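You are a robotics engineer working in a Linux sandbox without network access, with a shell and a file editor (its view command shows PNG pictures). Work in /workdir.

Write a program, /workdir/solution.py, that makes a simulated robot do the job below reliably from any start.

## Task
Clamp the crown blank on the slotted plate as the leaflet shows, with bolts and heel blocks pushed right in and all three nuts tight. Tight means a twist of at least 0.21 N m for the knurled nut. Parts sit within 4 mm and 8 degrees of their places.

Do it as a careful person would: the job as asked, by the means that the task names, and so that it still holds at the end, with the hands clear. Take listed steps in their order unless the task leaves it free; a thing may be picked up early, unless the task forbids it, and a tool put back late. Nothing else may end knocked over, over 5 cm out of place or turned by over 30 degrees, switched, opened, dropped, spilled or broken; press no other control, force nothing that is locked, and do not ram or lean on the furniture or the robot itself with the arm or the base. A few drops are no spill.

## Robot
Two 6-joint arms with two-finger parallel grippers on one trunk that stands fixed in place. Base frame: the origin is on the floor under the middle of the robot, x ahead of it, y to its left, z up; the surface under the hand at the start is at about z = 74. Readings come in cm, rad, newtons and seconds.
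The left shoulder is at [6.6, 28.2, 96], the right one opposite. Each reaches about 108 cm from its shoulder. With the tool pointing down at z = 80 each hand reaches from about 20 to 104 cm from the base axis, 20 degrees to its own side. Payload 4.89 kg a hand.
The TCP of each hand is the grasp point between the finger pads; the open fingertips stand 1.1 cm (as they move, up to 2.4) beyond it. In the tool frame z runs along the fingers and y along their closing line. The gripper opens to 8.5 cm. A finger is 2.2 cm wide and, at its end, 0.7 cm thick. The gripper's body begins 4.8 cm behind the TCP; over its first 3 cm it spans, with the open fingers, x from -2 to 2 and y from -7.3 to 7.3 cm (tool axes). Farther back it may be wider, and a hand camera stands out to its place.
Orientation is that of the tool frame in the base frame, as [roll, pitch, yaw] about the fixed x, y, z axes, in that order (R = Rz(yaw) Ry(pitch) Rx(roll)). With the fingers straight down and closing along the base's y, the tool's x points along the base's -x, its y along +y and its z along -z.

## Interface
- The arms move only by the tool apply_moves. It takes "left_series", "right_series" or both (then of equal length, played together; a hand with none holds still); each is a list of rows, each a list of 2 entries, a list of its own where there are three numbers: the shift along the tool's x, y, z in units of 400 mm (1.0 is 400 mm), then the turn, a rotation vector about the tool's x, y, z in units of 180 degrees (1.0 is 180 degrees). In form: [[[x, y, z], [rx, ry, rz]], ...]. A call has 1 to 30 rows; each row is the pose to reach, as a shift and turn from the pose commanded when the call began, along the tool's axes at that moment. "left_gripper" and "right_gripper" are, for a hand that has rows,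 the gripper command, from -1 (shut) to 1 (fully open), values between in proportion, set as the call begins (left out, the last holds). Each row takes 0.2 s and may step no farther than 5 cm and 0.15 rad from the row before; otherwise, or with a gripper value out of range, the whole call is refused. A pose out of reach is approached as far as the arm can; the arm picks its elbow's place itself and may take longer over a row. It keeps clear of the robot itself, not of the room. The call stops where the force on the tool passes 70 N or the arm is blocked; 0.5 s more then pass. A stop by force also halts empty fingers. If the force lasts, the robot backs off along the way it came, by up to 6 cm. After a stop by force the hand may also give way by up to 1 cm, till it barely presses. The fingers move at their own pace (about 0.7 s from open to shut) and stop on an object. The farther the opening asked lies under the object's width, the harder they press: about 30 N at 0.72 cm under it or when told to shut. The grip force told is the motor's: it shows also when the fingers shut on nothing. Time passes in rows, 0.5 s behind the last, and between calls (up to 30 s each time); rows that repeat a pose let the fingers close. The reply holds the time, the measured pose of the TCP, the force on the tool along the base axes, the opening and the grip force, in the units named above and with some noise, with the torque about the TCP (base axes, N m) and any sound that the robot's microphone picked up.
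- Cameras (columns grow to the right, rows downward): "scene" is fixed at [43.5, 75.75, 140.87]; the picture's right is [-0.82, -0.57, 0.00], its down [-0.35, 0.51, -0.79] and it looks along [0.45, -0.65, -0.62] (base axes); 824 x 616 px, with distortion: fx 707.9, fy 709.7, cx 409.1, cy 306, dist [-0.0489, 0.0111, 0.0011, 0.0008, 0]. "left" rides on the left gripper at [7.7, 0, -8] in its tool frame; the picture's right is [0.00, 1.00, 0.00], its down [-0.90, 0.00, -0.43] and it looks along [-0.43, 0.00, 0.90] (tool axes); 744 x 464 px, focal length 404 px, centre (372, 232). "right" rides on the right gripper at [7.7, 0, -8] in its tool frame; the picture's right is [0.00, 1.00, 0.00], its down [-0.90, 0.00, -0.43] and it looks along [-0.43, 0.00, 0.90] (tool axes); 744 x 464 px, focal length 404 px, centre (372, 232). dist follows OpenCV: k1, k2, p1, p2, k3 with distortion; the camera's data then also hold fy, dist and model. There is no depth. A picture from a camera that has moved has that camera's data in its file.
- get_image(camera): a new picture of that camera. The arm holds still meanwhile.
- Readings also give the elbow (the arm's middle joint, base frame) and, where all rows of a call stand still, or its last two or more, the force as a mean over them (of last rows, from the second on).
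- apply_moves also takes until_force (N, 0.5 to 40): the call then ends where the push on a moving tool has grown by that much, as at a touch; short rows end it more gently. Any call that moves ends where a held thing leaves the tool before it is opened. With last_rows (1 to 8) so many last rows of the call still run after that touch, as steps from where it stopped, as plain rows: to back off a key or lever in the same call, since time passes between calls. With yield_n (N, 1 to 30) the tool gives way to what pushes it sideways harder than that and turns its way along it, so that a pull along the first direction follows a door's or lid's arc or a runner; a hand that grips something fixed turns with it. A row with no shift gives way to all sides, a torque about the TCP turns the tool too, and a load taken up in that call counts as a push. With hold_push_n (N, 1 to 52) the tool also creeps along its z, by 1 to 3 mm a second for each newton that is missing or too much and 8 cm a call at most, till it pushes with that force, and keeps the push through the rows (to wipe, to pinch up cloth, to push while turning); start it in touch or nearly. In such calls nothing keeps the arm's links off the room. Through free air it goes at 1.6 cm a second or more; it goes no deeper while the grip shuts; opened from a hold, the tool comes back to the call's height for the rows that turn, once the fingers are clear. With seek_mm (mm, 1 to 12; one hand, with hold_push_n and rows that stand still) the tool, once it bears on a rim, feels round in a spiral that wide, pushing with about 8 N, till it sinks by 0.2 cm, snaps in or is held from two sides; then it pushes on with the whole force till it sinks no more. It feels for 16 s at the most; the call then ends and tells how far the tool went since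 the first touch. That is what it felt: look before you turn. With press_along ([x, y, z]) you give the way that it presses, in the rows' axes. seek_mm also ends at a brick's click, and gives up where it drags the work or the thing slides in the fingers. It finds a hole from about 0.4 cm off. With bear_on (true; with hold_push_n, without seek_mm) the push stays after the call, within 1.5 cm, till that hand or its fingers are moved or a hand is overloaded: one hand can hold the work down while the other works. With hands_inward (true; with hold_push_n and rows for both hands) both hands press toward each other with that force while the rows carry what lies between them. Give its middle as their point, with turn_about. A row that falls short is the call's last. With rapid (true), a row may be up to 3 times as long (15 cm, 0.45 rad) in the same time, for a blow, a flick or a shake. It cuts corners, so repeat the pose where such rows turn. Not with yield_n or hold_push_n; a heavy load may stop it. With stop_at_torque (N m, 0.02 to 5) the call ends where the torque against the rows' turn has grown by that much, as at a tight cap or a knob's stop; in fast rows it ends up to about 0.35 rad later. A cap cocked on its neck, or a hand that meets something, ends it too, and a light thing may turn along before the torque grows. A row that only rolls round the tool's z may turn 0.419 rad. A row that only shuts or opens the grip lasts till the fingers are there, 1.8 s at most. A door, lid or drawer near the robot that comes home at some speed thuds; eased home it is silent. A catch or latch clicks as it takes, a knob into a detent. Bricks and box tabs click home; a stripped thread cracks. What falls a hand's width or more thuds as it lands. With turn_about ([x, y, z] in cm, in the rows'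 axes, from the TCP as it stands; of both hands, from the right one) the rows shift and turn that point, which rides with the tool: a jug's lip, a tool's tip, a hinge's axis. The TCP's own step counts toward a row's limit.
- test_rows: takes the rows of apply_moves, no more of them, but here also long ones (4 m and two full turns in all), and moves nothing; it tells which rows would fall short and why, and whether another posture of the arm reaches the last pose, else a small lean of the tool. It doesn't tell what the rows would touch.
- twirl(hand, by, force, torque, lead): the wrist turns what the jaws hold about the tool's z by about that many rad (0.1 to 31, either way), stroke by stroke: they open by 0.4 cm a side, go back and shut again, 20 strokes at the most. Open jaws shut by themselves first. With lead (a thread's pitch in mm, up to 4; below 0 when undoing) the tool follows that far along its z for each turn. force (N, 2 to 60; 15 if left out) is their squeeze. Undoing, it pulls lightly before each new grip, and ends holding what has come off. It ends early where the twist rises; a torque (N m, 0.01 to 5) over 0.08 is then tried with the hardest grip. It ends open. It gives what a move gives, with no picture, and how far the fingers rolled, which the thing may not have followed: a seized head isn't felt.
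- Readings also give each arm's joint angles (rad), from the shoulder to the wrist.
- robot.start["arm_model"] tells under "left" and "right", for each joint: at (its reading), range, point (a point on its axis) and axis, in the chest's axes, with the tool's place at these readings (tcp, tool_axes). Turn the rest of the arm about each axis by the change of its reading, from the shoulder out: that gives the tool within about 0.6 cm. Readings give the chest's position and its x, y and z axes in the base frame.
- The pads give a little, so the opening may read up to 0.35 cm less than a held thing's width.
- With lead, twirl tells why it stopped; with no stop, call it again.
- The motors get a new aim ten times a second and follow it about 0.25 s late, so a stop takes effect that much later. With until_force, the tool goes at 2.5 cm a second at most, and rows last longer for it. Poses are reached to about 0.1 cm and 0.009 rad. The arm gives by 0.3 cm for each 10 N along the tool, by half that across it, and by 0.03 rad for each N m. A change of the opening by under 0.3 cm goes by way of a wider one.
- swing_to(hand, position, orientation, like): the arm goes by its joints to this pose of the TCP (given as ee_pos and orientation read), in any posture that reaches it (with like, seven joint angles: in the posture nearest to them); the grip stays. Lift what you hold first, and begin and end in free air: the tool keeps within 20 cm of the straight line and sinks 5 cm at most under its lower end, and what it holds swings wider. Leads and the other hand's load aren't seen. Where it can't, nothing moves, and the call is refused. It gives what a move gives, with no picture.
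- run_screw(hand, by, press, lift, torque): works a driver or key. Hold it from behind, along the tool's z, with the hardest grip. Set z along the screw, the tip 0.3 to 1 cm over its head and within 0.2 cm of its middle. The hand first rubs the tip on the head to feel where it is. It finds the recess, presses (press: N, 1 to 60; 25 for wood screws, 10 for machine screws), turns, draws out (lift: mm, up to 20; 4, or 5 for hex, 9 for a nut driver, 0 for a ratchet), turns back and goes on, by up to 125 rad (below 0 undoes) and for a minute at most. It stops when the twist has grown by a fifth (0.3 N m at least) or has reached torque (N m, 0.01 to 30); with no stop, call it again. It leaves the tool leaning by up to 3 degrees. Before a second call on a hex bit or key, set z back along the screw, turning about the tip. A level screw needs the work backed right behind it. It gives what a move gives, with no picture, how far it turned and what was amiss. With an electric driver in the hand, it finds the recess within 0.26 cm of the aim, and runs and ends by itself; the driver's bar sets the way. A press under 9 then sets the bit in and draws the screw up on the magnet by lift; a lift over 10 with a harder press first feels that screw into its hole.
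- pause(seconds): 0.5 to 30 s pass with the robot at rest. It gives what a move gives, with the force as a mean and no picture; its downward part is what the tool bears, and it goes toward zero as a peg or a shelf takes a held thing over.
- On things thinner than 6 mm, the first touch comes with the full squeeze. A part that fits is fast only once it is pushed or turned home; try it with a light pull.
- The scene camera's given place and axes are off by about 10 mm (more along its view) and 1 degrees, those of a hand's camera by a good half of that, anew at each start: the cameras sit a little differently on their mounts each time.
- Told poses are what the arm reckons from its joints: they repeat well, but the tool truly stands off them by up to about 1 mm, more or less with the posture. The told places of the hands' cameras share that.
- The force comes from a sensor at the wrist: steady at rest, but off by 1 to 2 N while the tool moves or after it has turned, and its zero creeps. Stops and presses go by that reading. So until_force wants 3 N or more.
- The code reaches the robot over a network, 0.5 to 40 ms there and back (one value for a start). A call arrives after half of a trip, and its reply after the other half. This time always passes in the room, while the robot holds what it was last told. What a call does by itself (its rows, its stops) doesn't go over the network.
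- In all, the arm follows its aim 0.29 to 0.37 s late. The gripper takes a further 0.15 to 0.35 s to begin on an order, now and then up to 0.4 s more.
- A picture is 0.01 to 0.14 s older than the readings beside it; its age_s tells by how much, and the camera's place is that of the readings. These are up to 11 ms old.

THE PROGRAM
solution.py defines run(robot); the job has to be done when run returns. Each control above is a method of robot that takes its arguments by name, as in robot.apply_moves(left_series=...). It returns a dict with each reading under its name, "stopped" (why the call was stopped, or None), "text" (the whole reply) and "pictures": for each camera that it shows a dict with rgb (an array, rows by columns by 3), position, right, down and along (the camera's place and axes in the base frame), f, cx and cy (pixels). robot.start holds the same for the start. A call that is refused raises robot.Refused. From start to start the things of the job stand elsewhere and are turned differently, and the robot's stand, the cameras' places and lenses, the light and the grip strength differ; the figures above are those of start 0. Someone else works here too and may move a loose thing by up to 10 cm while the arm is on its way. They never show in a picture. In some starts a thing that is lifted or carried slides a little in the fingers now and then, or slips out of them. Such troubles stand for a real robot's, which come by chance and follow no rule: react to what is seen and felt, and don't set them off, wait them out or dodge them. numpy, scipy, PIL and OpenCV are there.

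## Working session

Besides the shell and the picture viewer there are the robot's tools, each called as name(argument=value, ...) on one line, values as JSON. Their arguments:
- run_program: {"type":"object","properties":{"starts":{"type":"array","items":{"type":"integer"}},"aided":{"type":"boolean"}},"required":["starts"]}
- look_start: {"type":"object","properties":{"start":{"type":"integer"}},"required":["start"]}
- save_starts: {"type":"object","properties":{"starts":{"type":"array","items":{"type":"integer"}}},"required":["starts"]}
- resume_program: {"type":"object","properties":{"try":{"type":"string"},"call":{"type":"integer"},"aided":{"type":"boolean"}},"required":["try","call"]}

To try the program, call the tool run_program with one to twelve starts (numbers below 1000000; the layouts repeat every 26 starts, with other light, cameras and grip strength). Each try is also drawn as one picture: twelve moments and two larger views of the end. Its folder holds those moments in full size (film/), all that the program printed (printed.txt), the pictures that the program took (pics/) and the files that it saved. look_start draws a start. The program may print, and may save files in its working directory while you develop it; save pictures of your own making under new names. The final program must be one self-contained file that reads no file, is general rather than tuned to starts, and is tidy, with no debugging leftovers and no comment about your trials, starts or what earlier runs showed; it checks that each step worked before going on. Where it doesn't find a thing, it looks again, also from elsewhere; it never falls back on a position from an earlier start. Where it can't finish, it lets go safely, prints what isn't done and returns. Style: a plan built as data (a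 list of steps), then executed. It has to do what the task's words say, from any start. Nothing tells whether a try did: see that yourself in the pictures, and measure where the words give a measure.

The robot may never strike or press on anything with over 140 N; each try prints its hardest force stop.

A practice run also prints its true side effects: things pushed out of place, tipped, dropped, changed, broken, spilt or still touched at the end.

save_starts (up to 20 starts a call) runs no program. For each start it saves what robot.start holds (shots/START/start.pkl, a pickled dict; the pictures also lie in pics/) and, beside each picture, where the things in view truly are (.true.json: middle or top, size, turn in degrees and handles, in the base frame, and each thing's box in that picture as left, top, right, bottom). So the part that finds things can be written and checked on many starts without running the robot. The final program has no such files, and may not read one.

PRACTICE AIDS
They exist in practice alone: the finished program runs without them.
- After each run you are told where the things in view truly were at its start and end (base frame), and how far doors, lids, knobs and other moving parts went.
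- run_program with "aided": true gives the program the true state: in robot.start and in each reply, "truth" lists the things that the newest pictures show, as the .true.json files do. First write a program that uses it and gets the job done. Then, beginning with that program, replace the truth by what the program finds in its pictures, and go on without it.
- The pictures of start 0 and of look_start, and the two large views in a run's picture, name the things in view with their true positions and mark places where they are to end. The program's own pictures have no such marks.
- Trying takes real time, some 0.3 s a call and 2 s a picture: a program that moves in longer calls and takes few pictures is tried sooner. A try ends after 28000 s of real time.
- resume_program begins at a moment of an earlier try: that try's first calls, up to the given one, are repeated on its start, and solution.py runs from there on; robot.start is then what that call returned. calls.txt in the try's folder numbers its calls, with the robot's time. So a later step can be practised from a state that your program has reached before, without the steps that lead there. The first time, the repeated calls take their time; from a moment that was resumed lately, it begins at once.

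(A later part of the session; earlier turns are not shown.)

run_program(starts=[133,134,135,136,137,138,139,141], aided=true)

```text
start 133: the program ran to its end; ended at 1208 s after 616 calls; force stops 0; side effects: none; picture: runs/021_start133/film.png
truly, at the start (base frame, cm): crown blank middle [77.9, -11.9, 75.9], turned -91.0 degrees; rest button middle [95.3, -16.5, 75.1], turned -50.0 degrees; tee bolt middle [90.4, 21.0, 77.9], turned -17.0 degrees; heel block middle [78.4, 19.9, 76.2], turned 12.0 degrees; strap clamp middle [64.5, 19.7, 74.7], turned 151.0 degrees; clamp washer middle [90.6, -11.4, 76.0], turned -92.0 degrees; rest button middle [68.4, -0.7, 75.1], turned 32.0 degrees; tee bolt middle [97.6, 31.6, 77.9], turned -15.0 degrees; heel block middle [76.4, 25.6, 76.2], turned 16.0 degrees; strap clamp middle [82.9, 25.8, 74.7], turned -161.0 degrees; clamp washer middle [90.4, -16.5, 76.0], turned -92.0 degrees; rest button middle [99.4, -18.0, 75.1], turned -13.0 degrees; tee bolt middle [95.9, 38.1, 77.9], turned 6.0 degrees; heel block middle [83.7, 41.5, 76.2], turned -34.0 degrees; strap clamp middle [74.2, 36.0, 74.7], turned 124.0 degrees; clamp washer middle [90.2, -21.7, 76.0], turned -92.0 degrees
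truly, at the end (base frame, cm): crown blank middle [83.0, 4.0, 79.8], turned -76.0 degrees; tee bolt middle [85.8, 8.9, 79.1], turned 59.0 degrees; heel block middle [87.0, -2.9, 77.4], turned -61.0 degrees; strap clamp middle [86.0, -1.3, 80.2], turned -61.0 degrees; clamp washer middle [85.9, -0.8, 81.1], turned -68.0 degrees; rest button middle [81.5, 6.7, 76.8], turned 13.0 degrees; tee bolt middle [77.4, 4.0, 79.1], turned 179.0 degrees; heel block middle [87.0, 10.9, 77.4], turned 60.0 degrees; strap clamp middle [86.0, 9.2, 80.2], turned 60.0 degrees; clamp washer middle [77.4, 4.0, 81.1], turned -123.0 degrees; tee bolt middle [85.8, -0.9, 79.1], turned -62.0 degrees; heel block middle [75.1, 4.0, 77.4], turned 0.0 degrees; strap clamp middle [77.0, 4.0, 80.2], turned 180.0 degrees; clamp washer middle [85.8, 8.9, 81.1], turned -63.0 degrees; knurled nut middle [85.8, -0.9, 82.9], turned -115.0 degrees; knurled nut middle [77.4, 4.0, 82.9], turned 28.0 degrees

start 134: the program ran to its end; ended at 1423 s after 735 calls; force stops 0; side effects: none; picture: runs/021_start134/film.png
truly, at the start (base frame, cm): crown blank middle [76.8, -33.3, 75.9], turned -82.0 degrees; rest button middle [62.3, -24.8, 75.1], turned 164.0 degrees; tee bolt middle [94.6, -2.7, 77.9], turned -30.0 degrees; heel block middle [83.3, 3.6, 76.2], turned 3.0 degrees; strap clamp middle [71.1, 3.5, 74.7], turned -13.0 degrees; clamp washer middle [101.0, -19.9, 76.0], turned -100.0 degrees; rest button middle [62.3, -20.3, 75.1], turned 42.0 degrees; tee bolt middle [83.6, 20.1, 77.9], turned 2.0 degrees; heel block middle [83.5, 13.4, 76.2], turned 33.0 degrees; strap clamp middle [73.9, 10.7, 74.7], turned -148.0 degrees; clamp washer middle [100.1, -25.0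, 76.0], turned -100.0 degrees; rest button middle [61.3, -28.9, 75.1], turned 15.0 degrees; tee bolt middle [88.8, 19.7, 77.9], turned -16.0 degrees; heel block middle [71.6, 22.5, 76.2], turned 21.0 degrees; strap clamp middle [65.0, 23.2, 74.7], turned 45.0 degrees; clamp washer middle [99.2, -30.1, 76.0], turned -100.0 degrees
truly, at the end (base frame, cm): crown blank middle [83.0, -11.0, 79.8], turned -60.0 degrees; rest button middle [81.5, -8.3, 76.8], turned 121.0 degrees; tee bolt middle [85.8, -15.9, 79.1], turned -62.0 degrees; heel block middle [86.9, -17.9, 77.4], turned -60.0 degrees; strap clamp middle [86.1, -5.7, 80.2], turned 60.0 degrees; clamp washer middle [77.4, -11.0, 81.1], turned 122.0 degrees; rest button middle [81.5, -13.7, 76.8], turned 73.0 degrees; tee bolt middle [77.4, -11.0, 79.1], turned -2.0 degrees; heel block middle [75.0, -11.0, 77.4], turned 0.0 degrees; strap clamp middle [76.9, -11.0, 80.2], turned -180.0 degrees; clamp washer middle [85.8, -6.1, 81.1], turned -87.0 degrees; tee bolt middle [85.8, -6.1, 79.1], turned 58.0 degrees; heel block middle [87.0, -4.1, 77.4], turned 60.0 degrees; strap clamp middle [86.0, -16.2, 80.2], turned -60.0 degrees; clamp washer middle [85.8, -15.9, 81.1], turned -118.0 degrees; knurled nut middle [77.4, -11.0, 82.9], turned 70.0 degrees

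start 135: the program ran to its end; ended at 937 s after 457 calls; force stops 0; side effects: none; picture: runs/021_start135/film.png
truly, at the start (base frame, cm): crown blank middle [77.9, -18.8, 75.9], turned 72.0 degrees; rest button middle [69.8, 8.7, 75.1], turned -125.0 degrees; tee bolt middle [87.1, 15.2, 77.9], turned 28.0 degrees; heel block middle [75.8, 11.7, 76.2], turned -19.0 degrees; strap clamp middle [67.4, 2.4, 74.7], turned 13.0 degrees; clamp washer middle [92.0, -24.5, 76.0], turned -86.0 degrees; rest button middle [94.7, -20.0, 75.1], turned 167.0 degrees; tee bolt middle [95.2, 15.9, 77.9], turned -2.0 degrees; heel block middle [79.6, 24.1, 76.2], turned 0.0 degrees; strap clamp middle [78.7, 18.1, 74.7], turned -173.0 degrees; clamp washer middle [92.4, -29.7, 76.0], turned -86.0 degrees; rest button middle [93.0, -5.4, 76.3], turned 95.0 degrees; tee bolt middle [88.4, 20.6, 77.9], turned 28.0 degrees; heel block middle [83.7, 34.0, 76.2], turned 34.0 degrees; strap clamp middle [71.5, 28.9, 74.7], turned 1.0 degrees; clamp washer middle [92.8, -34.9, 76.0], turned -86.0 degrees
truly, at the end (base frame, cm): crown blank middle [77.9, -18.8, 75.9], turned 72.0 degrees; rest button middle [76.3, -1.2, 77.7], turned 164.0 degrees; tee bolt middle [87.1, 15.2, 77.9], turned 28.0 degrees; heel block middle [75.8, 11.7, 76.2], turned -19.0 degrees; strap clamp middle [67.4, 2.4, 74.7], turned 13.0 degrees; clamp washer middle [92.0, -24.5, 76.0], turned -86.0 degrees; rest button middle [81.4, 1.7, 76.8], turned 100.0 degrees; tee bolt middle [95.2, 15.9, 77.9], turned -2.0 degrees; heel block middle [79.6, 24.1, 76.2], turned 0.0 degrees; strap clamp middle [78.7, 18.1, 74.7], turned -173.0 degrees; clamp washer middle [92.4,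 -29.7, 76.0], turned -86.0 degrees; rest button middle [81.5, -3.7, 76.8], turned 144.0 degrees; tee bolt middle [88.4, 20.6, 77.9], turned 28.0 degrees; heel block middle [83.7, 34.0, 76.2], turned 34.0 degrees; strap clamp middle [71.5, 28.9, 74.7], turned 1.0 degrees; clamp washer middle [92.8, -34.9, 76.0], turned -86.0 degrees

start 136: the program ran to its end; ended at 432 s after 247 calls; force stops 0; side effects: none; picture: runs/021_start136/film.png
truly, at the start (base frame, cm): crown blank middle [69.0, -14.5, 75.9], turned -126.0 degrees; rest button middle [97.4, -29.8, 75.1], turned 29.0 degrees; tee bolt middle [92.2, 14.4, 77.9], turned -10.0 degrees; heel block middle [67.3, 9.4, 76.2], turned -161.0 degrees; strap clamp middle [71.3, 16.7, 74.7], turned -103.0 degrees; clamp washer middle [91.5, -23.7, 76.0], turned -93.0 degrees; rest button middle [73.6, -41.3, 75.1], turned 114.0 degrees; tee bolt middle [98.3, 22.0, 77.9], turned 21.0 degrees; heel block middle [93.4, 28.3, 76.2], turned 35.0 degrees; strap clamp middle [78.3, 24.8, 74.7], turned -151.0 degrees; clamp washer middle [91.2, -28.9, 76.0], turned -93.0 degrees; rest button middle [97.9, -22.5, 75.1], turned -29.0 degrees; tee bolt middle [88.4, 26.5, 77.9], turned 3.0 degrees; heel block middle [84.8, 20.7, 76.2], turned -5.0 degrees; strap clamp middle [69.4, 35.5, 74.7], turned -177.0 degrees; clamp washer middle [91.0, -34.1, 76.0], turned -93.0 degrees
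truly, at the end (base frame, cm): crown blank middle [78.6, -3.0, 80.0], turned -105.0 degrees; rest button middle [86.1, -1.0, 76.8], turned 108.0 degrees; tee bolt middle [92.2, 14.4, 77.9], turned -10.0 degrees; heel block middle [67.3, 9.4, 76.2], turned -161.0 degrees; strap clamp middle [71.3, 16.7, 74.7], turned -103.0 degrees; clamp washer middle [91.5, -23.7, 76.0], turned -93.0 degrees; rest button middle [81.5, 1.7, 76.8], turned 79.0 degrees; tee bolt middle [98.3, 22.0, 77.9], turned 21.0 degrees; heel block middle [93.4, 28.3, 76.2], turned 35.0 degrees; strap clamp middle [78.3, 24.8, 74.7], turned -151.0 degrees; clamp washer middle [91.2, -28.9, 76.0], turned -93.0 degrees; tee bolt middle [88.4, 26.5, 77.9], turned 3.0 degrees; heel block middle [84.8, 20.7, 76.2], turned -5.0 degrees; strap clamp middle [69.4, 35.5, 74.7], turned -177.0 degrees; clamp washer middle [91.0, -34.1, 76.0], turned -93.0 degrees; knurled nut middle [75.1, -23.9, 74.8], turned -125.0 degrees

start 137: the program ran to its end; ended at 601 s after 337 calls; force stops 0; side effects: none; picture: runs/021_start137/film.png
truly, at the start (base frame, cm): crown blank middle [77.8, -19.6, 75.9], turned 109.0 degrees; rest button middle [83.9, -38.3, 75.1], turned -146.0 degrees; tee bolt middle [95.6, 16.5, 77.9], turned 12.0 degrees; heel block middle [93.0, 8.2, 76.2], turned -33.0 degrees; strap clamp middle [69.4, 10.7, 74.7], turned -65.0 degrees; clamp washer middle [92.2, -19.8, 76.0], turned -90.0 degrees; rest button middle [65.2, -13.9, 75.1], turned -178.0 degrees; tee bolt middle [91.3, 22.3, 77.9], turned 12.0 degrees; heel block middle [84.8, 19.8, 76.2], turned 13.0 degrees; strap clamp middle [69.9, 24.0, 74.7], turned -166.0 degrees; clamp washer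 middle [92.1, -25.0, 76.0], turned -90.0 degrees; rest button middle [99.0, -32.2, 75.1], turned -127.0 degrees; tee bolt middle [90.6, 28.4, 77.9], turned 21.0 degrees; heel block middle [79.3, 23.0, 76.2], turned -34.0 degrees; strap clamp middle [82.7, 31.8, 74.7], turned -134.0 degrees; clamp washer middle [92.1, -30.2, 76.0], turned -90.0 degrees
truly, at the end (base frame, cm): crown blank middle [77.8, -19.7, 75.9], turned 109.0 degrees; rest button middle [81.4, 1.7, 76.8], turned 169.0 degrees; tee bolt middle [95.6, 16.5, 77.9], turned 12.0 degrees; heel block middle [93.0, 8.2, 76.2], turned -33.0 degrees; strap clamp middle [69.4, 10.7, 74.7], turned -65.0 degrees; clamp washer middle [92.2, -19.8, 76.0], turned -90.0 degrees; rest button middle [81.5, -3.7, 76.8], turned 33.0 degrees; tee bolt middle [91.3, 22.3, 77.9], turned 12.0 degrees; heel block middle [84.8, 19.8, 76.2], turned 13.0 degrees; strap clamp middle [69.9, 24.0, 74.7], turned -166.0 degrees; clamp washer middle [92.1, -25.0, 76.0], turned -90.0 degrees; rest button middle [63.6, -22.5, 74.7], turned -13.0 degrees; tee bolt middle [90.6, 28.4, 77.9], turned 21.0 degrees; heel block middle [79.3, 23.0, 76.2], turned -34.0 degrees; strap clamp middle [82.7, 31.8, 74.7], turned -134.0 degrees; clamp washer middle [92.1, -30.2, 76.0], turned -90.0 degrees

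start 138: the program ran to its end; ended at 598 s after 334 calls; force stops 0; side effects: none; picture: runs/021_start138/film.png
truly, at the start (base frame, cm): crown blank middle [75.0, -15.9, 75.9], turned -114.0 degrees; rest button middle [71.7, -3.4, 76.3], turned -6.0 degrees; tee bolt middle [80.1, 14.3, 77.9], turned 2.0 degrees; heel block middle [74.3, 18.1, 76.2], turned 3.0 degrees; strap clamp middle [65.3, 4.3, 74.7], turned -133.0 degrees; clamp washer middle [90.0, -24.6, 76.0], turned -94.0 degrees; rest button middle [98.7, -22.1, 75.1], turned -165.0 degrees; tee bolt middle [87.9, 22.2, 77.9], turned -4.0 degrees; heel block middle [92.0, 11.9, 76.2], turned -22.0 degrees; strap clamp middle [70.2, 23.6, 74.7], turned 174.0 degrees; clamp washer middle [89.6, -29.8, 76.0], turned -94.0 degrees; rest button middle [63.8, -21.3, 75.1], turned -14.0 degrees; tee bolt middle [91.1, 31.8, 77.9], turned -35.0 degrees; heel block middle [93.2, 25.7, 76.2], turned -170.0 degrees; strap clamp middle [80.3, 37.1, 74.7], turned 46.0 degrees; clamp washer middle [89.2, -35.0, 76.0], turned -94.0 degrees
truly, at the end (base frame, cm): crown blank middle [75.0, -15.9, 75.9], turned -114.0 degrees; rest button middle [64.8, 13.5, 75.1], turned 77.0 degrees; tee bolt middle [80.1, 14.3, 77.9], turned 2.0 degrees; heel block middle [74.3, 18.1, 76.2], turned 3.0 degrees; strap clamp middle [65.3, 4.3, 74.7], turned -133.0 degrees; clamp washer middle [90.0, -24.6, 76.0], turned -94.0 degrees; rest button middle [81.5, 1.7, 76.8], turned 136.0 degrees; tee bolt middle [87.9, 22.2, 77.9], turned -4.0 degrees; heel block middle [92.0, 11.9, 76.2], turned -22.0 degrees; strap clamp middle [70.2, 23.6, 74.7], turned 174.0 degrees; clamp washer middle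 [89.6, -29.8, 76.0], turned -94.0 degrees; rest button middle [81.5, -3.7, 76.8], turned 135.0 degrees; tee bolt middle [91.1, 31.8, 77.9], turned -35.0 degrees; heel block middle [93.2, 25.7, 76.2], turned -170.0 degrees; strap clamp middle [80.3, 37.1, 74.7], turned 46.0 degrees; clamp washer middle [89.2, -35.0, 76.0], turned -94.0 degrees

start 139: the program ran to its end; ended at 603 s after 219 calls; force stops 0; side effects: none; picture: runs/021_start139/film.png
truly, at the start (base frame, cm): crown blank middle [78.1, -12.9, 75.9], turned 111.0 degrees; rest button middle [67.0, -20.2, 75.1], turned -1.0 degrees; tee bolt middle [83.4, 23.2, 77.9], turned 32.0 degrees; heel block middle [74.1, 28.4, 76.2], turned -6.0 degrees; strap clamp middle [73.8, 21.4, 74.7], turned -5.0 degrees; clamp washer middle [92.4, -11.6, 76.0], turned -83.0 degrees; rest button middle [95.0, -5.1, 75.1], turned 96.0 degrees; tee bolt middle [87.1, 38.2, 77.9], turned -19.0 degrees; heel block middle [77.4, 35.7, 76.2], turned -17.0 degrees; strap clamp middle [65.9, 26.0, 74.7], turned 135.0 degrees; clamp washer middle [93.1, -16.8, 76.0], turned -83.0 degrees; rest button middle [95.0, -1.2, 75.1], turned 174.0 degrees; tee bolt middle [78.4, 31.2, 77.9], turned -16.0 degrees; heel block middle [83.3, 30.9, 76.2], turned 23.0 degrees; strap clamp middle [64.9, 35.6, 74.7], turned 175.0 degrees; clamp washer middle [93.7, -21.9, 76.0], turned -83.0 degrees
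truly, at the end (base frame, cm): crown blank middle [79.1, -3.7, 77.4], turned 130.0 degrees; rest button middle [81.5, 11.7, 76.8], turned -13.0 degrees; tee bolt middle [83.4, 23.2, 77.9], turned 32.0 degrees; heel block middle [74.1, 28.4, 76.2], turned -6.0 degrees; strap clamp middle [73.8, 21.4, 74.7], turned -5.0 degrees; clamp washer middle [92.4, -11.6, 76.0], turned -83.0 degrees; rest button middle [86.1, 9.0, 76.8], turned 160.0 degrees; tee bolt middle [87.1, 38.2, 77.9], turned -19.0 degrees; heel block middle [77.4, 35.7, 76.2], turned -17.0 degrees; strap clamp middle [65.9, 26.0, 74.7], turned 135.0 degrees; clamp washer middle [93.1, -16.8, 76.0], turned -83.0 degrees; rest button middle [81.4, 6.3, 76.8], turned -161.0 degrees; tee bolt middle [78.4, 31.2, 77.9], turned -16.0 degrees; heel block middle [83.3, 30.9, 76.2], turned 23.0 degrees; strap clamp middle [64.9, 35.6, 74.7], turned 175.0 degrees; clamp washer middle [93.7, -21.9, 76.0], turned -83.0 degrees

start 141: the program ran to its end; ended at 1669 s after 488 calls; force stops 0; side effects: none; picture: runs/021_start141/film.png
truly, at the start (base frame, cm): crown blank middle [75.2, -28.5, 75.9], turned -84.0 degrees; rest button middle [65.1, -39.7, 75.1], turned -78.0 degrees; tee bolt middle [94.4, 15.2, 77.9], turned -23.0 degrees; heel block middle [84.5, 8.9, 76.2], turned 18.0 degrees; strap clamp middle [67.5, 7.6, 74.7], turned 162.0 degrees; clamp washer middle [90.2, -23.1, 76.0], turned -88.0 degrees; rest button middle [93.7, -41.0, 75.1], turned 171.0 degrees; tee bolt middle [92.5, 19.4, 77.9], turned -19.0 degrees; heel block middle [79.7, 18.0, 76.2], turned 32.0 degrees; strap clamp middle [72.0, 22.9, 74.7], turned -88.0 degrees; clamp washer middle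 [90.4, -28.3, 76.0], turned -88.0 degrees; rest button middle [60.6, -26.4, 75.1], turned 103.0 degrees; tee bolt middle [86.8, 29.5, 77.9], turned 10.0 degrees; heel block middle [80.8, 28.1, 76.2], turned 24.0 degrees; strap clamp middle [64.7, 22.5, 74.7], turned -62.0 degrees; clamp washer middle [90.6, -33.5, 76.0], turned -88.0 degrees
truly, at the end (base frame, cm): crown blank middle [80.9, -28.9, 77.1], turned 6.0 degrees; rest button middle [81.5, -8.7, 76.8], turned 168.0 degrees; tee bolt middle [94.4, 15.2, 77.9], turned -23.0 degrees; heel block middle [84.5, 8.9, 76.2], turned 18.0 degrees; strap clamp middle [67.5, 7.6, 74.7], turned 162.0 degrees; clamp washer middle [65.0, -25.5, 74.2], turned -135.0 degrees; rest button middle [86.1, -6.0, 76.8], turned -41.0 degrees; tee bolt middle [92.5, 19.4, 77.9], turned -19.0 degrees; heel block middle [79.7, 18.0, 76.2], turned 32.0 degrees; strap clamp middle [72.0, 22.9, 74.7], turned -88.0 degrees; clamp washer middle [89.3, -28.9, 76.2], turned -115.0 degrees; rest button middle [81.5, -3.3, 76.8], turned 56.0 degrees; tee bolt middle [86.8, 29.5, 77.9], turned 10.0 degrees; heel block middle [80.8, 28.1, 76.2], turned 24.0 degrees; strap clamp middle [64.7, 22.5, 74.7], turned -62.0 degrees; clamp washer middle [90.6, -33.5, 76.0], turned -88.0 degrees
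```

```bash
cd /workdir; python3 d.py '021*'
```

```text
# 021_start133 [616 1208] end drops 10
   [89 170] plan rest button~ R cost 2.0 tilt(0,0) from [88.4 -17.4 75.7] to [87.6 -15.6 75.5] 18s
   [101 216] plan rest button~ R cost 4.5 tilt(0,0) from [88.4 -17.4 75.7] to [88.8 -15.4 75.5] 17s
  [442 905] washer R tilt(14,14) from [90.3 -21.7 76.] ->   the washer has slid in the fingers
# 021_start134 [735 1423] end drops 16
  [30 43] rest button R tilt(0,0) from [61.3 -28.8 75.] ->   [49 103] stock 1s {'rest button': (1)} []
  [149 264] crown blank R tilt(0,0) from [76.9 -33.7 75.8] ->   [168 297] stock 24s {'crown blank': 1} []
   [263 499] plan tee bolt* L cost 2.9 tilt(0,0) from [88.8 19.8 77.9] to [66.5 15 73.9] 74s
# 021_start135 [457 937] end drops 2
  [30 43] rest button R tilt(0,0) from [70 8.7 75.2] ->   [49 102] stock 1s {'rest button': (1)} []
  [66 132] rest button R tilt(7,7) from [94.9 -20.1 75.2] ->   [87 178] stock 2s {'rest button': (1)} []
  [104 207] rest button R tilt(14,14) from [93.2 -5.4 76.4] ->   [124 246] stock 10s {'rest button': (1)} ['rack [90.7 -29.9 75.3] .55']
  [141 286] rest button R tilt(7,7) from [89.9 -5 78.2] ->   [162 329] stock 2s {'rest button': 1} []
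   no rest button is to be found
   [187 376] stock 2s {'rest button': 1} []
   no rest button is to be found
   Not done: seat the rest button of the near slot; seat the crown blank;
  x12 [ ] stock s {'rest button': } []
   x12 no rest button is to be found
# 021_start136 [247 432] end drops 3
  [119 220] rest button R tilt(7,7) from [65 -4.6 75.2] ->   [138 248] stock 1s {'rest button': 1} []
   no rest button is to be found
  [205 356] crown blank L tilt(0,0) from [69.1 -14.5 76.] ->   no hand can get at a crown blank
   no hand can get at a crown blank
   Not done: seat the crown blank; seat the tee bolt of the right slot; s
  x11 no hand can get at a crown blank
# 021_start137 [337 601] end drops 8
  [322 564] rest button* R tilt(7,8) from [73.1 -11.3 74.7] ->   Not done: seat the rest button of the near slot; seat the crown blank;
# 021_start138 [334 598] end drops 6
  [201 368] rest button L tilt(7,7) from [66.4 13.5 75.1] ->   [220 396] stock 1s {'rest button': 1} []
  [275 485] rest button* L tilt(41,-49) from [66.2 12.2 74.8] ->   [294 517] stock 1s {'rest button': 1} []
   no rest button is to be found
  [319 568] rest button* R tilt(-48,42) from [62.1 14.9 74.8] ->   Not done: seat the rest button of the near slot; seat the crown blank;
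# 021_start139 [219 603] end drops 2
  [108 196] crown blank L tilt(7,7) from [78.2 -12.8 76.] ->   [127 225] stock 25s {'crown blank': 1} []
   no crown blank is to be found
   [152 342] stock 31s {'crown blank': 1} ['tee bolt [87.2 38.3 78.1] .53']
   no crown blank is to be found
   [177 462] stock 24s {'crown blank': 1} []
   no hand can get at a crown blank
   no hand can get at a crown blank
   Not done: seat the crown blank; seat the tee bolt of the right slot; s
  x3 no crown blank is to be found
   x8 no hand can get at a crown blank
# 021_start141 [488 1669] end drops 4
   [143 267] plan rest button~ R cost 3.1 tilt(0,0) from [88.6 -26.7 75.7] to [92.2 -26.3 75.7] 15s
  [199 391] crown blank R tilt(0,0) from [75.1 -28.6 75.8] ->   [218 420] stock 24s {'crown blank': 1, 'washer': (1)} []
   no crown blank is to be found
   [243 537] stock 26s {'crown blank': 1, 'washer': (1)} []
   no crown blank is to be found
   [418 1343] stock 19s {'crown blank': 1} ['washer [90.1 -29.7 75.1] .43']
   Not done: seat the crown blank; seat the tee bolt of the right slot; s
  x10 [ ] stock s {'crown blank': , 'washer': 
   x11 no crown blank is to be found
```

```bash
cd /workdir && ls && wc -l src/*.py
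```

```text
__pycache__
all.py
d.py
dev
ed.py
geo.py
lib.py
mk.py
mk.sh
mont.py
n.py
o.sh
par.sh
pics
rl.py
runs
s.py
shots
solution.py
src
start0
t1.py
t10.py
t11.py
t12.py
t13.py
t14.py
t15.py
t16.py
t17.py
t18.py
t19.py
t2.py
t3.py
t4.py
t5.py
t6.py
t7.py
t8.py
t9.py
tr.py
v
x0.pkl
x1.pkl
x2.pkl
  116 src/a_geometry.py
   92 src/b_shapes.py
  232 src/c_catalogue.py
  207 src/d_vision.py
  127 src/e_arm.py
  305 src/f_world.py
  271 src/g_planning.py
  385 src/h_job.py
   56 src/i_plan.py
 1791 total
```

```bash
cd /workdir && cat src/a_*.py src/b_*.py src/c_*.py
```

```text
"""Clamps the crown blank on the slotted plate, in the order that the leaflet shows.

The hand cameras are calibrated on the plate and find the parts by colour and outline.
PLAN, at the end of the file, lists the steps; each is repeated till its check passes.
"""

from dataclasses import dataclass, replace
from functools import cached_property, lru_cache
from itertools import product

import cv2
import numpy as np
from scipy.spatial import ConvexHull
from scipy.spatial.transform import Rotation

# ------------------------------------------------------------------ geometry
# Lengths are in cm, angles in rad, poses are 4 x 4 matrices.

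PI = np.pi
rad = np.radians
UP = np.array([0.0, 0.0, 1.0])


def norm(v):
    return np.sqrt(np.einsum("...i,...i", v, v))


def unit(v):
    v = np.asarray(v, float)
    return v / np.maximum(norm(v), 1e-9)[..., None]


def wrap(angle, period=2 * PI):
    return (angle + period / 2) % period - period / 2


def ramp(value, zero, one):
    return np.clip((value - zero) / (one - zero), 0, 1)


def pose(position=(0, 0, 0), rotvec=(0, 0, 0)):
    T = np.eye(4)
    T[:3, :3] = cv2.Rodrigues(np.array(rotvec, float))[0]
    T[:3, 3] = position
    return T


def about_z(angle):
    return pose(rotvec=(0, 0, angle))


def inverse(T):
    inv = np.eye(4)
    inv[:3, :3] = T[:3, :3].T
    inv[:3, 3] = -T[:3, :3].T @ T[:3, 3]
    return inv


def apply(T, points):
    return np.asarray(points, float) @ T[:3, :3].T + T[:3, 3]


def shifted(T, by):
    T = T.copy()
    T[..., :3, 3] += by
    return T


def raised(T, by):
    return shifted(T, by * UP)


def turned(T, rotvec, centre):
    """T turned about a point; both are given in the frame that T is given in."""
    return pose(centre, rotvec) @ shifted(T, -np.asarray(centre))


def rotvec_of(T):
    return Rotation.from_matrix(T[:3, :3]).as_rotvec()


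def yaw_of(T):
    return np.arctan2(T[1, 0], T[0, 0])


def lean_of(T):
    return np.arccos(np.clip(T[2, 2], -1, 1))


def apart(A, B):
    """Distance and angle between two poses."""
    return norm(A[:3, 3] - B[:3, 3]), norm(rotvec_of(inverse(A) @ B))


def between(A, B, share):
    T = A @ pose(rotvec=share * rotvec_of(inverse(A) @ B))
    T[:3, 3] = A[:3, 3] + share * (B[:3, 3] - A[:3, 3])
    return T


def circle(radius, count, at=(0, 0)):
    angle = 2 * PI * np.arange(count) / count
    return np.c_[np.cos(angle), np.sin(angle)] * radius + at


def oblong(length, width, bevel=0.0):
    """Corners of a rectangle, anticlockwise, cut off by a bevel."""
    x, y = length / 2, width / 2
    half = [(x, y - bevel), (x - bevel, y), (bevel - x, y), (-x, y - bevel)] if bevel else [(x, y), (-x, y)]
    return np.r_[half, np.negative(half)]


def at_height(outline, *heights):
    return np.vstack([np.c_[outline, np.full(len(outline), z)] for z in heights])


# -------------------------------------------------------------------- shapes

class Shape:
    """A union of convex solids, with points along the edges that a camera can see."""

    def __init__(self, spacing=0.12):
        self.spacing = spacing
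        self.corners = []
        self.planes = []
        self.barrels = []
        self.points = np.zeros((0, 3))
        self.tangents = np.zeros((0, 3))

    def steps(self, length):
        count = max(1, int(length / self.spacing + 0.37))
        return (np.arange(count)[:, None] + 0.5) / count

    def line(self, a, b):
        a, b = np.array(a, float), np.array(b, float)
        share = self.steps(norm(b - a))
        self.points = np.r_[self.points, a + share * (b - a)]
        self.tangents = np.r_[self.tangents, np.tile(unit(b - a), (len(share), 1))]
        return self

    def ring(self, radius, z, at=(0, 0), arc=(0, 2 * PI)):
        angle = arc[0] + (arc[1] - arc[0]) * self.steps((arc[1] - arc[0]) * min(radius, np.sqrt(radius)))
        outward = np.c_[np.cos(angle), np.sin(angle), 0 * angle]
        self.points = np.r_[self.points, radius * outward + [*at, z]]
        self.tangents = np.r_[self.tangents, np.cross(UP, outward)]
        return self

    def solid(self, corners):
        self.corners.append(np.array(corners, float))
        self.planes.append(np.unique(ConvexHull(corners).equations.round(6), axis=0))
        return self

    def prism(self, outline, z0, z1):
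        low, high = at_height(outline, z0), at_height(outline, z1)
        for i in range(len(low)):
            self.line(low[i - 1], low[i]).line(high[i - 1], high[i]).line(low[i], high[i])
        return self.solid(np.r_[low, high])

    def barrel(self, radius, z0, z1, bevel=0.0, at=(0, 0)):
        self.barrels.append((radius, (*at, z0) + self.steps(z1 - z0) * (z1 - bevel - z0) * UP))
        rims = [(radius, z0), (radius, z1 - bevel)] + [(radius - bevel, z1)] * bool(bevel)
        for r, z in rims:
            self.ring(r, z, at)
        sides = 4 * int(4 + radius)
        return self.solid(np.vstack([at_height(circle(r, sides, at), z) for r, z in rims]))

    @cached_property
    def hull(self):
        return np.vstack(self.corners)

    @cached_property
    def middle(self):
        return (self.hull.min(0) + self.hull.max(0)) / 2

    @cached_property
    def radius(self):
        return norm(self.hull - self.middle).max()

    def edges(self, eye):
        """Edge points and their tangents, with the flanks of the barrels as seen from eye."""
        points, tangents = [self.points], [self.tangents]
        for radius, axis in self.barrels:
            x, y, _ = eye - axis[0]
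            spread = np.arccos(radius / max(np.hypot(x, y), radius))
            for angle in np.arctan2(y, x) + np.array([-spread, spread]):
                points.append(axis + (radius * np.cos(angle), radius * np.sin(angle), 0))
                tangents.append(0 * axis + UP)
        return np.vstack(points), np.vstack(tangents)

    def entries(self, eye, points, grow=-0.02):
        """For each solid, at what share of the way from eye to each point it begins; inf if it is missed."""
        rays, found = (points - eye).astype(np.float32), []
        for planes in self.planes:
            slope = planes[:, :3].astype(np.float32) @ rays.T + 1e-12
            share = (grow - planes[:, :3] @ eye - planes[:, 3]).astype(np.float32)[:, None] / slope
            enter = np.where(slope < 0, share, 0).max(0)
            leave = np.where(slope > 0, share, np.inf).min(0)
            found.append(np.where(enter < leave, enter, np.inf))
        return np.array(found)

    def hides(self, eye, points, grow=-0.02):
        return self.entries(eye, points, grow).min(0) < 1

    def distance(self, points):
        """A lower bound of the distance from the shape; below zero inside it."""
        return np.min([(planes[:, :3] @ points.T + planes[:, 3:]).max(0) for planes in self.planes], 0)


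# ------------------------------------------------------ the things of the job
# A thing's frame has its origin under it, where it stands, and z up.

ROUND = 24                      # a round thing is tried in so many turns
RIM, PLATE_TOP = 1.2, 3.0       # heights of the green base and of the plate
NUT_HOME = 7.3                  # height of a nut that is run down
SLOTS = 2 * PI / 3 * np.arange(3)
ON_FOOT, ON_HEAD = (0, 0, -1), (0, 0, 1)


@dataclass(frozen=True)
class Pinch:
    """A pair of faces or flanks by which a part can be held."""
    point: tuple
    width: float
    face: tuple                 # length and height of what a pad can touch
    turns: tuple = (0,)         # of the closing line about z, from the part's y, in degrees
    cost: float = 0.0
    endwise: bool = False       # the closing line runs along the part's z instead

    def frames(self):
        return [pose(self.point, rad(turn) * UP) @ pose(rotvec=(PI / 2 * self.endwise, 0, 0)) for turn in self.turns]


@dataclass(eq=False)
class Kind:
    name: str
    shape: Shape
    colours: tuple = ()         # one for each solid; the last is looked for
    count: int = 1
    symmetry: int = 1
    downs: tuple = (ON_FOOT,)   # what may point down when it lies on a flat
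    pinches: tuple = ()
    makeshifts: tuple = ()      # pinches that only serve to get it out of an awkward pose

    @cached_property
    def turns(self):
        return np.array([about_z(2 * PI * k / self.symmetry) for k in range(self.symmetry)])

    @cached_property
    def sag(self):
        """How far it can slide down in the fingers without leaving them."""
        return self.shape.hull[:, 2].max() - self.pinches[0].point[2] + 0.9

    def resting(self, down):
        """Its pose on a flat, with its middle over the origin."""
        axis = np.cross(down, -UP) if any(down[:2]) else (0, 1, 0)
        T = pose(rotvec=unit(axis) * np.arccos(-unit(down)[2]))
        return shifted(T, -np.r_[apply(T, self.shape.middle)[:2], apply(T, self.shape.hull)[:, 2].min()])

    @cached_property
    def rests(self):
        return [about_z(2 * PI * k / ROUND) @ self.resting(down) for down in self.downs
                for k in range(ROUND if any(down[:2]) else ROUND // self.symmetry)]


def plate_shape():
    shape = Shape(0.15).barrel(1.15, PLATE_TOP, 5.4, 0.24).ring(12.3, RIM)
    shape.solid(at_height(circle(12.3, 48), 0, RIM)).solid(at_height(circle(9.5, 48), RIM, PLATE_TOP - 0.04))
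    for angle in SLOTS:
        slot = about_z(angle)
        for z, notch in ((PLATE_TOP - 0.04, 0.076), (RIM, 0.132)):
            shape.ring(9.5, z, arc=(angle + notch, angle + SLOTS[1] - notch))
        side = np.array([(9.47, 0.72), (9.08, 0.52), (4.42, 0.52)])
        lips = apply(slot, at_height(np.r_[side, side[::-1] * (1, -1)], PLATE_TOP))
        for a, b in zip(lips, lips[1:]):
            shape.line(a, b)
        shape.ring(0.58, PLATE_TOP, -3.1 * slot[:2, 0])
        shape.solid(at_height(circle(0.7, 8, -11 * slot[:2, 0]), RIM, RIM + 0.6))
    return shape


CUPS = [(-2.3, y) for y in (-5.2, 0, 5.2)]
PEGS = [(1.92, y) for y in (-5.2, 0, 5.2)]


def rack_shape():
    shape = Shape(0.3).prism(oblong(7.75, 15.1), 0, 0.95)
    for cup, peg in zip(CUPS, PEGS):
        shape.barrel(0.9, 0.95, 2.3, at=cup).ring(0.53, 2.3, cup)
        shape.solid(at_height(circle(0.8, 12, peg), 0.95, 1.8))
    return shape


def tee_foot(length, neck, height):
    return Shape().prism(oblong(length, 1.81, 0.15), 0, 0.73).prism(oblong(neck, 1.0, 0.13), 0.73, height)


PLATE = Kind("slotted plate", plate_shape(), symmetry=3)
LEAFLET = Kind("leaflet", Shape().solid([(x, y, z) for x, z in ((0, 0), (0, 0.7), (15, 26.7), (21, 0))
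                                         for y in (-21.2, 21.2)]))
RACK = Kind("rack", rack_shape(), ("pale",) * 7)
BUTTON = Kind(
    "rest button", Shape(0.1).solid(at_height(circle(0.38, 8), 0, 1)).barrel(0.5, 0.1, 1.2).barrel(0.8, 1.19, 2.19, 0.08),
    ("brass",) * 3, count=3, symmetry=ROUND, downs=(ON_FOOT, (1, 0, -0.27), (1, 0, 0), ON_HEAD),
    pinches=(Pinch((0, 0, 1.7), 1.58, (0, 1.0)),),
    makeshifts=(Pinch((0, 0, 0.5), 0.96, (0, 1.0)), Pinch((0, 0, 1.1), 2.2, (0.7, 0.7), cost=1, endwise=True)))
BLANK = Kind(
    "crown blank", Shape().barrel(4.18, 0, 1.53).barrel(2.59, 1.53, 3.72).ring(1.21, 3.73), ("pale",) * 2,
    symmetry=ROUND, downs=(ON_FOOT, (1, 0, 0), ON_HEAD),
    pinches=(Pinch((0, 0, 2.7), 5.2, (0, 2.2)),))
BOLT = Kind(
    "tee bolt", tee_foot(2.4, 2.1, 1.6).barrel(0.48, 1.6, 5.2).barrel(0.44, 5.2, 7.9), ("dark",) * 4,
    count=3, symmetry=2, downs=(ON_FOOT, (0, 1, 0.066), (1, 0, 0.108)),
    pinches=tuple(Pinch((0, 0, z), 0.96, (0, 2.0), tuple(range(0, 180, 15)), cost)
                  for z, cost in ((3.0, 0), (4.0, 0.8))),
    makeshifts=(*(Pinch((0, 0, z), 0.92, (0, 2.0), (0, 90), z - 4) for z in (5.5, 7.0)),
                Pinch((0, 0, 0.37), 1.81, (2.0, 0.7), cost=2), Pinch((0, 0, 0.37), 2.4, (1.5, 0.7), (90,), 2),
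                Pinch((0, 0, 3.95), 7.9, (0.7, 0.7), cost=4, endwise=True)))
HEEL = Kind(
    "heel block", tee_foot(2.2, 1.9, 1.8).prism(oblong(2.16, 2.36), 1.8, 4.3), ("dark", "dark", "blue"),
    count=3, symmetry=2, downs=(ON_FOOT, (1, 0, 0), (0, 1, 0), ON_HEAD),
    pinches=(Pinch((0, 0, 3.1), 2.4, (1.6, 2.0)), Pinch((0, 0, 3.1), 2.2, (1.6, 2.0), (90,))),
    makeshifts=(Pinch((0, 0, 2.15), 4.3, (1.8, 1.5), cost=1, endwise=True),))
STRAP = Kind(
    "strap clamp",
    Shape().prism([(3.3, 1.2), (-1.3, 1.2), (-2.5, 0.6), (-2.5, -0.6), (-1.3, -1.2), (3.3, -1.2)], 0, 1.4)
    .ring(0.6, 1.39), ("dark",),
    count=3, downs=(ON_FOOT, (0, 1, 0), (0, -1, 0)),
    pinches=(Pinch((0.5, 0, 0.7), 2.4, (1.6, 1.4), (0, 180)), Pinch((2.2, 0, 0.7), 2.4, (1.6, 1.4), (0, 180), 1),
             Pinch((0.4, 0, 0.7), 5.8, (1.2, 1.4), (90, 270), 2)),
    makeshifts=tuple(Pinch((x, 0, 0.7), 1.4, (1.6, 1.6), cost=abs(x - 0.5), endwise=True) for x in (-1.4, 0.5, 2.4)))
WASHER = Kind(
    "washer", Shape(0.1).barrel(1.18, 0, 0.41).ring(0.59, 0.41), ("pale",),
    count=3, symmetry=ROUND, pinches=(Pinch((0, 0, 0.2), 2.4, (0, 0.4)),),
    makeshifts=(Pinch((0.5, 0, 0.2), 0.41, (1.2, 1.6), cost=1, endwise=True),))
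NUT = Kind(
    "knurled nut", Shape(0.1).barrel(0.95, 0, 0.5).barrel(1.34, 0.5, 1.62).ring(0.55, 0).ring(0.55, 1.62),
    ("brass",) * 2, count=3, symmetry=ROUND, downs=(ON_FOOT, (1, 0, 0), ON_HEAD),
    pinches=(Pinch((0, 0, 1.05), 2.8, (0, 1.1)),),
    makeshifts=(Pinch((0, 0, 0.81), 1.62, (1.6, 1.6), cost=1, endwise=True),))
MOVABLE = (RACK, BLANK, HEEL, STRAP, BOLT, NUT, BUTTON, WASHER)


@dataclass(frozen=True)
class Seat:
    """Where a part belongs, along a slot's line, and how it gets there."""
    radius: float
    height: float
    entry: float = 0.0          # so far above the seat it meets its hole or pin
    drop: float = 0.0           # so far above the seat it is let go
    run: float = 0.0            # so far it is slid along the slot
    turn: float = 0.0           # so far it is screwed on before it is let go

    def pose(self, plate, slot):
        return plate @ about_z(SLOTS[slot]) @ pose((self.radius, 0, self.height))

    def way(self, plate, slot):
        """The part's poses from the end of its way down till it is let go."""
        shares = (0, 0.5, 1) if self.run or self.turn else (1,)
        return np.array([self.pose(plate, slot) @ pose(((1 - share) * self.run, 0, self.drop), -share * self.turn * UP)
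                         for share in shares])


ON_TABLE = Seat(0, 0)
SEATS = {
    BUTTON: Seat(-3.1, 1.8, entry=1.2, drop=0.35),
    BLANK: Seat(0, 3.98, entry=1.45),
    BOLT: Seat(5.62, RIM, run=5.35),
    HEEL: Seat(7.92, RIM, run=3.0),
    STRAP: Seat(5.62, 5.5, entry=3.6),
    WASHER: Seat(5.62, 6.9, entry=2.2, drop=0.7),
    NUT: Seat(5.62, 8.05, entry=1.05, turn=1.5),
}


@dataclass(eq=False)
class Thing:
    kind: Kind
    pose: np.ndarray
    fixed: bool = False         # it belongs to the room or is already in its place
    score: float = 1.0          # how well the pictures bear it out

    @property
    def middle(self):
        return apply(self.pose, self.kind.shape.middle)

    @property
    def hull(self):
        return apply(self.pose, self.kind.shape.hull)

    def distance(self, points):
        return self.kind.shape.distance(apply(inverse(self.pose), points))


# ------------------------------------------------------------------- the hand

WIDE_OPEN = 8.5
SLACK = 0.9                     # the fingers come and go opened so much wider than the part
TOOL_DOWN = pose(rotvec=(0, PI, 0))
CAMERA_MOUNT = pose((7.7, 0, -8.1), (0, -0.445, 0)) @ about_z(PI / 2)


def tool_pose(position, heading=0.0, tilt=0.0):
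    """Fingers down, with their tips swung toward the heading by tilt and the camera behind them."""
    return pose(position, (0, 0, heading)) @ pose(rotvec=(0, -tilt, 0)) @ TOOL_DOWN


def fingertip(gap):
    """How far the tips stand beyond the TCP; they swing on links."""
    return np.sqrt(5.65 ** 2 - (gap / 2 - 0.72) ** 2) - 3.37


def finger_shape(gap):
    """The fingers as their camera sees them, with the edges of the pads."""
    shape, inner, outer, tip = Shape(0.08), gap / 2, gap / 2 + 0.69, fingertip(gap)
    for side in (1, -1):
        for a, b in (((1.03, inner + 0.1, -0.14), (1.03, outer - 0.1, -0.14)), ((0.8, inner, 0), (-0.8, inner, 0)),
                     ((-1.08, inner, -0.3), (-1.08, inner, -3.4)), ((1.08, outer, -0.3), (1.08, outer, -3.4))):
            shape.line(*(np.array([a, b]) * (1, side, 1) + tip * UP))
        for half, profile in ((1.12, ((0, 0), (0.75, 0), (0.75, 3.8), (0, 3.8))),
                              (0.9, ((0.7, 0.4), (1.4, 0.6), (2.0, 3.8), (0.7, 3.8))),
                              (2.0, ((0.1, 3.7), (1.4, 3.7), (1.6, 7), (-inner * 0.6, 7))),
                              (1.2, ((0, 3.4), (2.0, 3.4), (3.5, 4.5), (6.4, 8), (0, 8)))):
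            shape.solid([(x, side * (inner + y), tip - back) for x in (-half, half) for y, back in profile])
    return shape


@lru_cache(maxsize=None)
def hand_balls(gap):
    """Balls (x, y, z, radius) in the tool frame that stand for the hand, from this gap to SLACK wider."""
    finger = [(x, y, 0, 0) for x in np.linspace(-1.08, 1.08, 5) for y in (0, 0.72)]
    finger += [(x, y, back, 0) for x in (-1.1, 1.1) for y in (0, 0.72) for back in (0.7, 1.4, 2.1, 3)]
    finger += [(x, 1.45, back, 0) for x in (-0.8, 0, 0.8) for back in (0.7, 1.6, 2.5)]
    finger += [(-1.2, 0.9, 4.5, 0.9), (1.2, 0.9, 4.5, 0.9), (0, 1.3, 3.3, 0.9), (0, 2.2, 4.8, 1.3)]
    balls = [(x, gap / 2 + y + SLACK / 2 * (y > 0), fingertip(gap) - back, r) for x, y, back, r in finger]
    balls += [(0, 5.5, -6.5, 2.0), (0, 2, -7.5, 2.4), (8.8, 0.8, -10.2, 3.0)]
    balls += [(x, -y, z, r) for x, y, z, r in balls]
    balls += [(5.5, 0, -12.2, 2.0), (-4.7, 0, -11.5, 3.2)]
    return np.array(balls + [(0, 0, -11, 4.8), (0, 0, -15, 5.0), (0, 0, -19, 5.0), (0, 0, -24.2, 6.5)])
```

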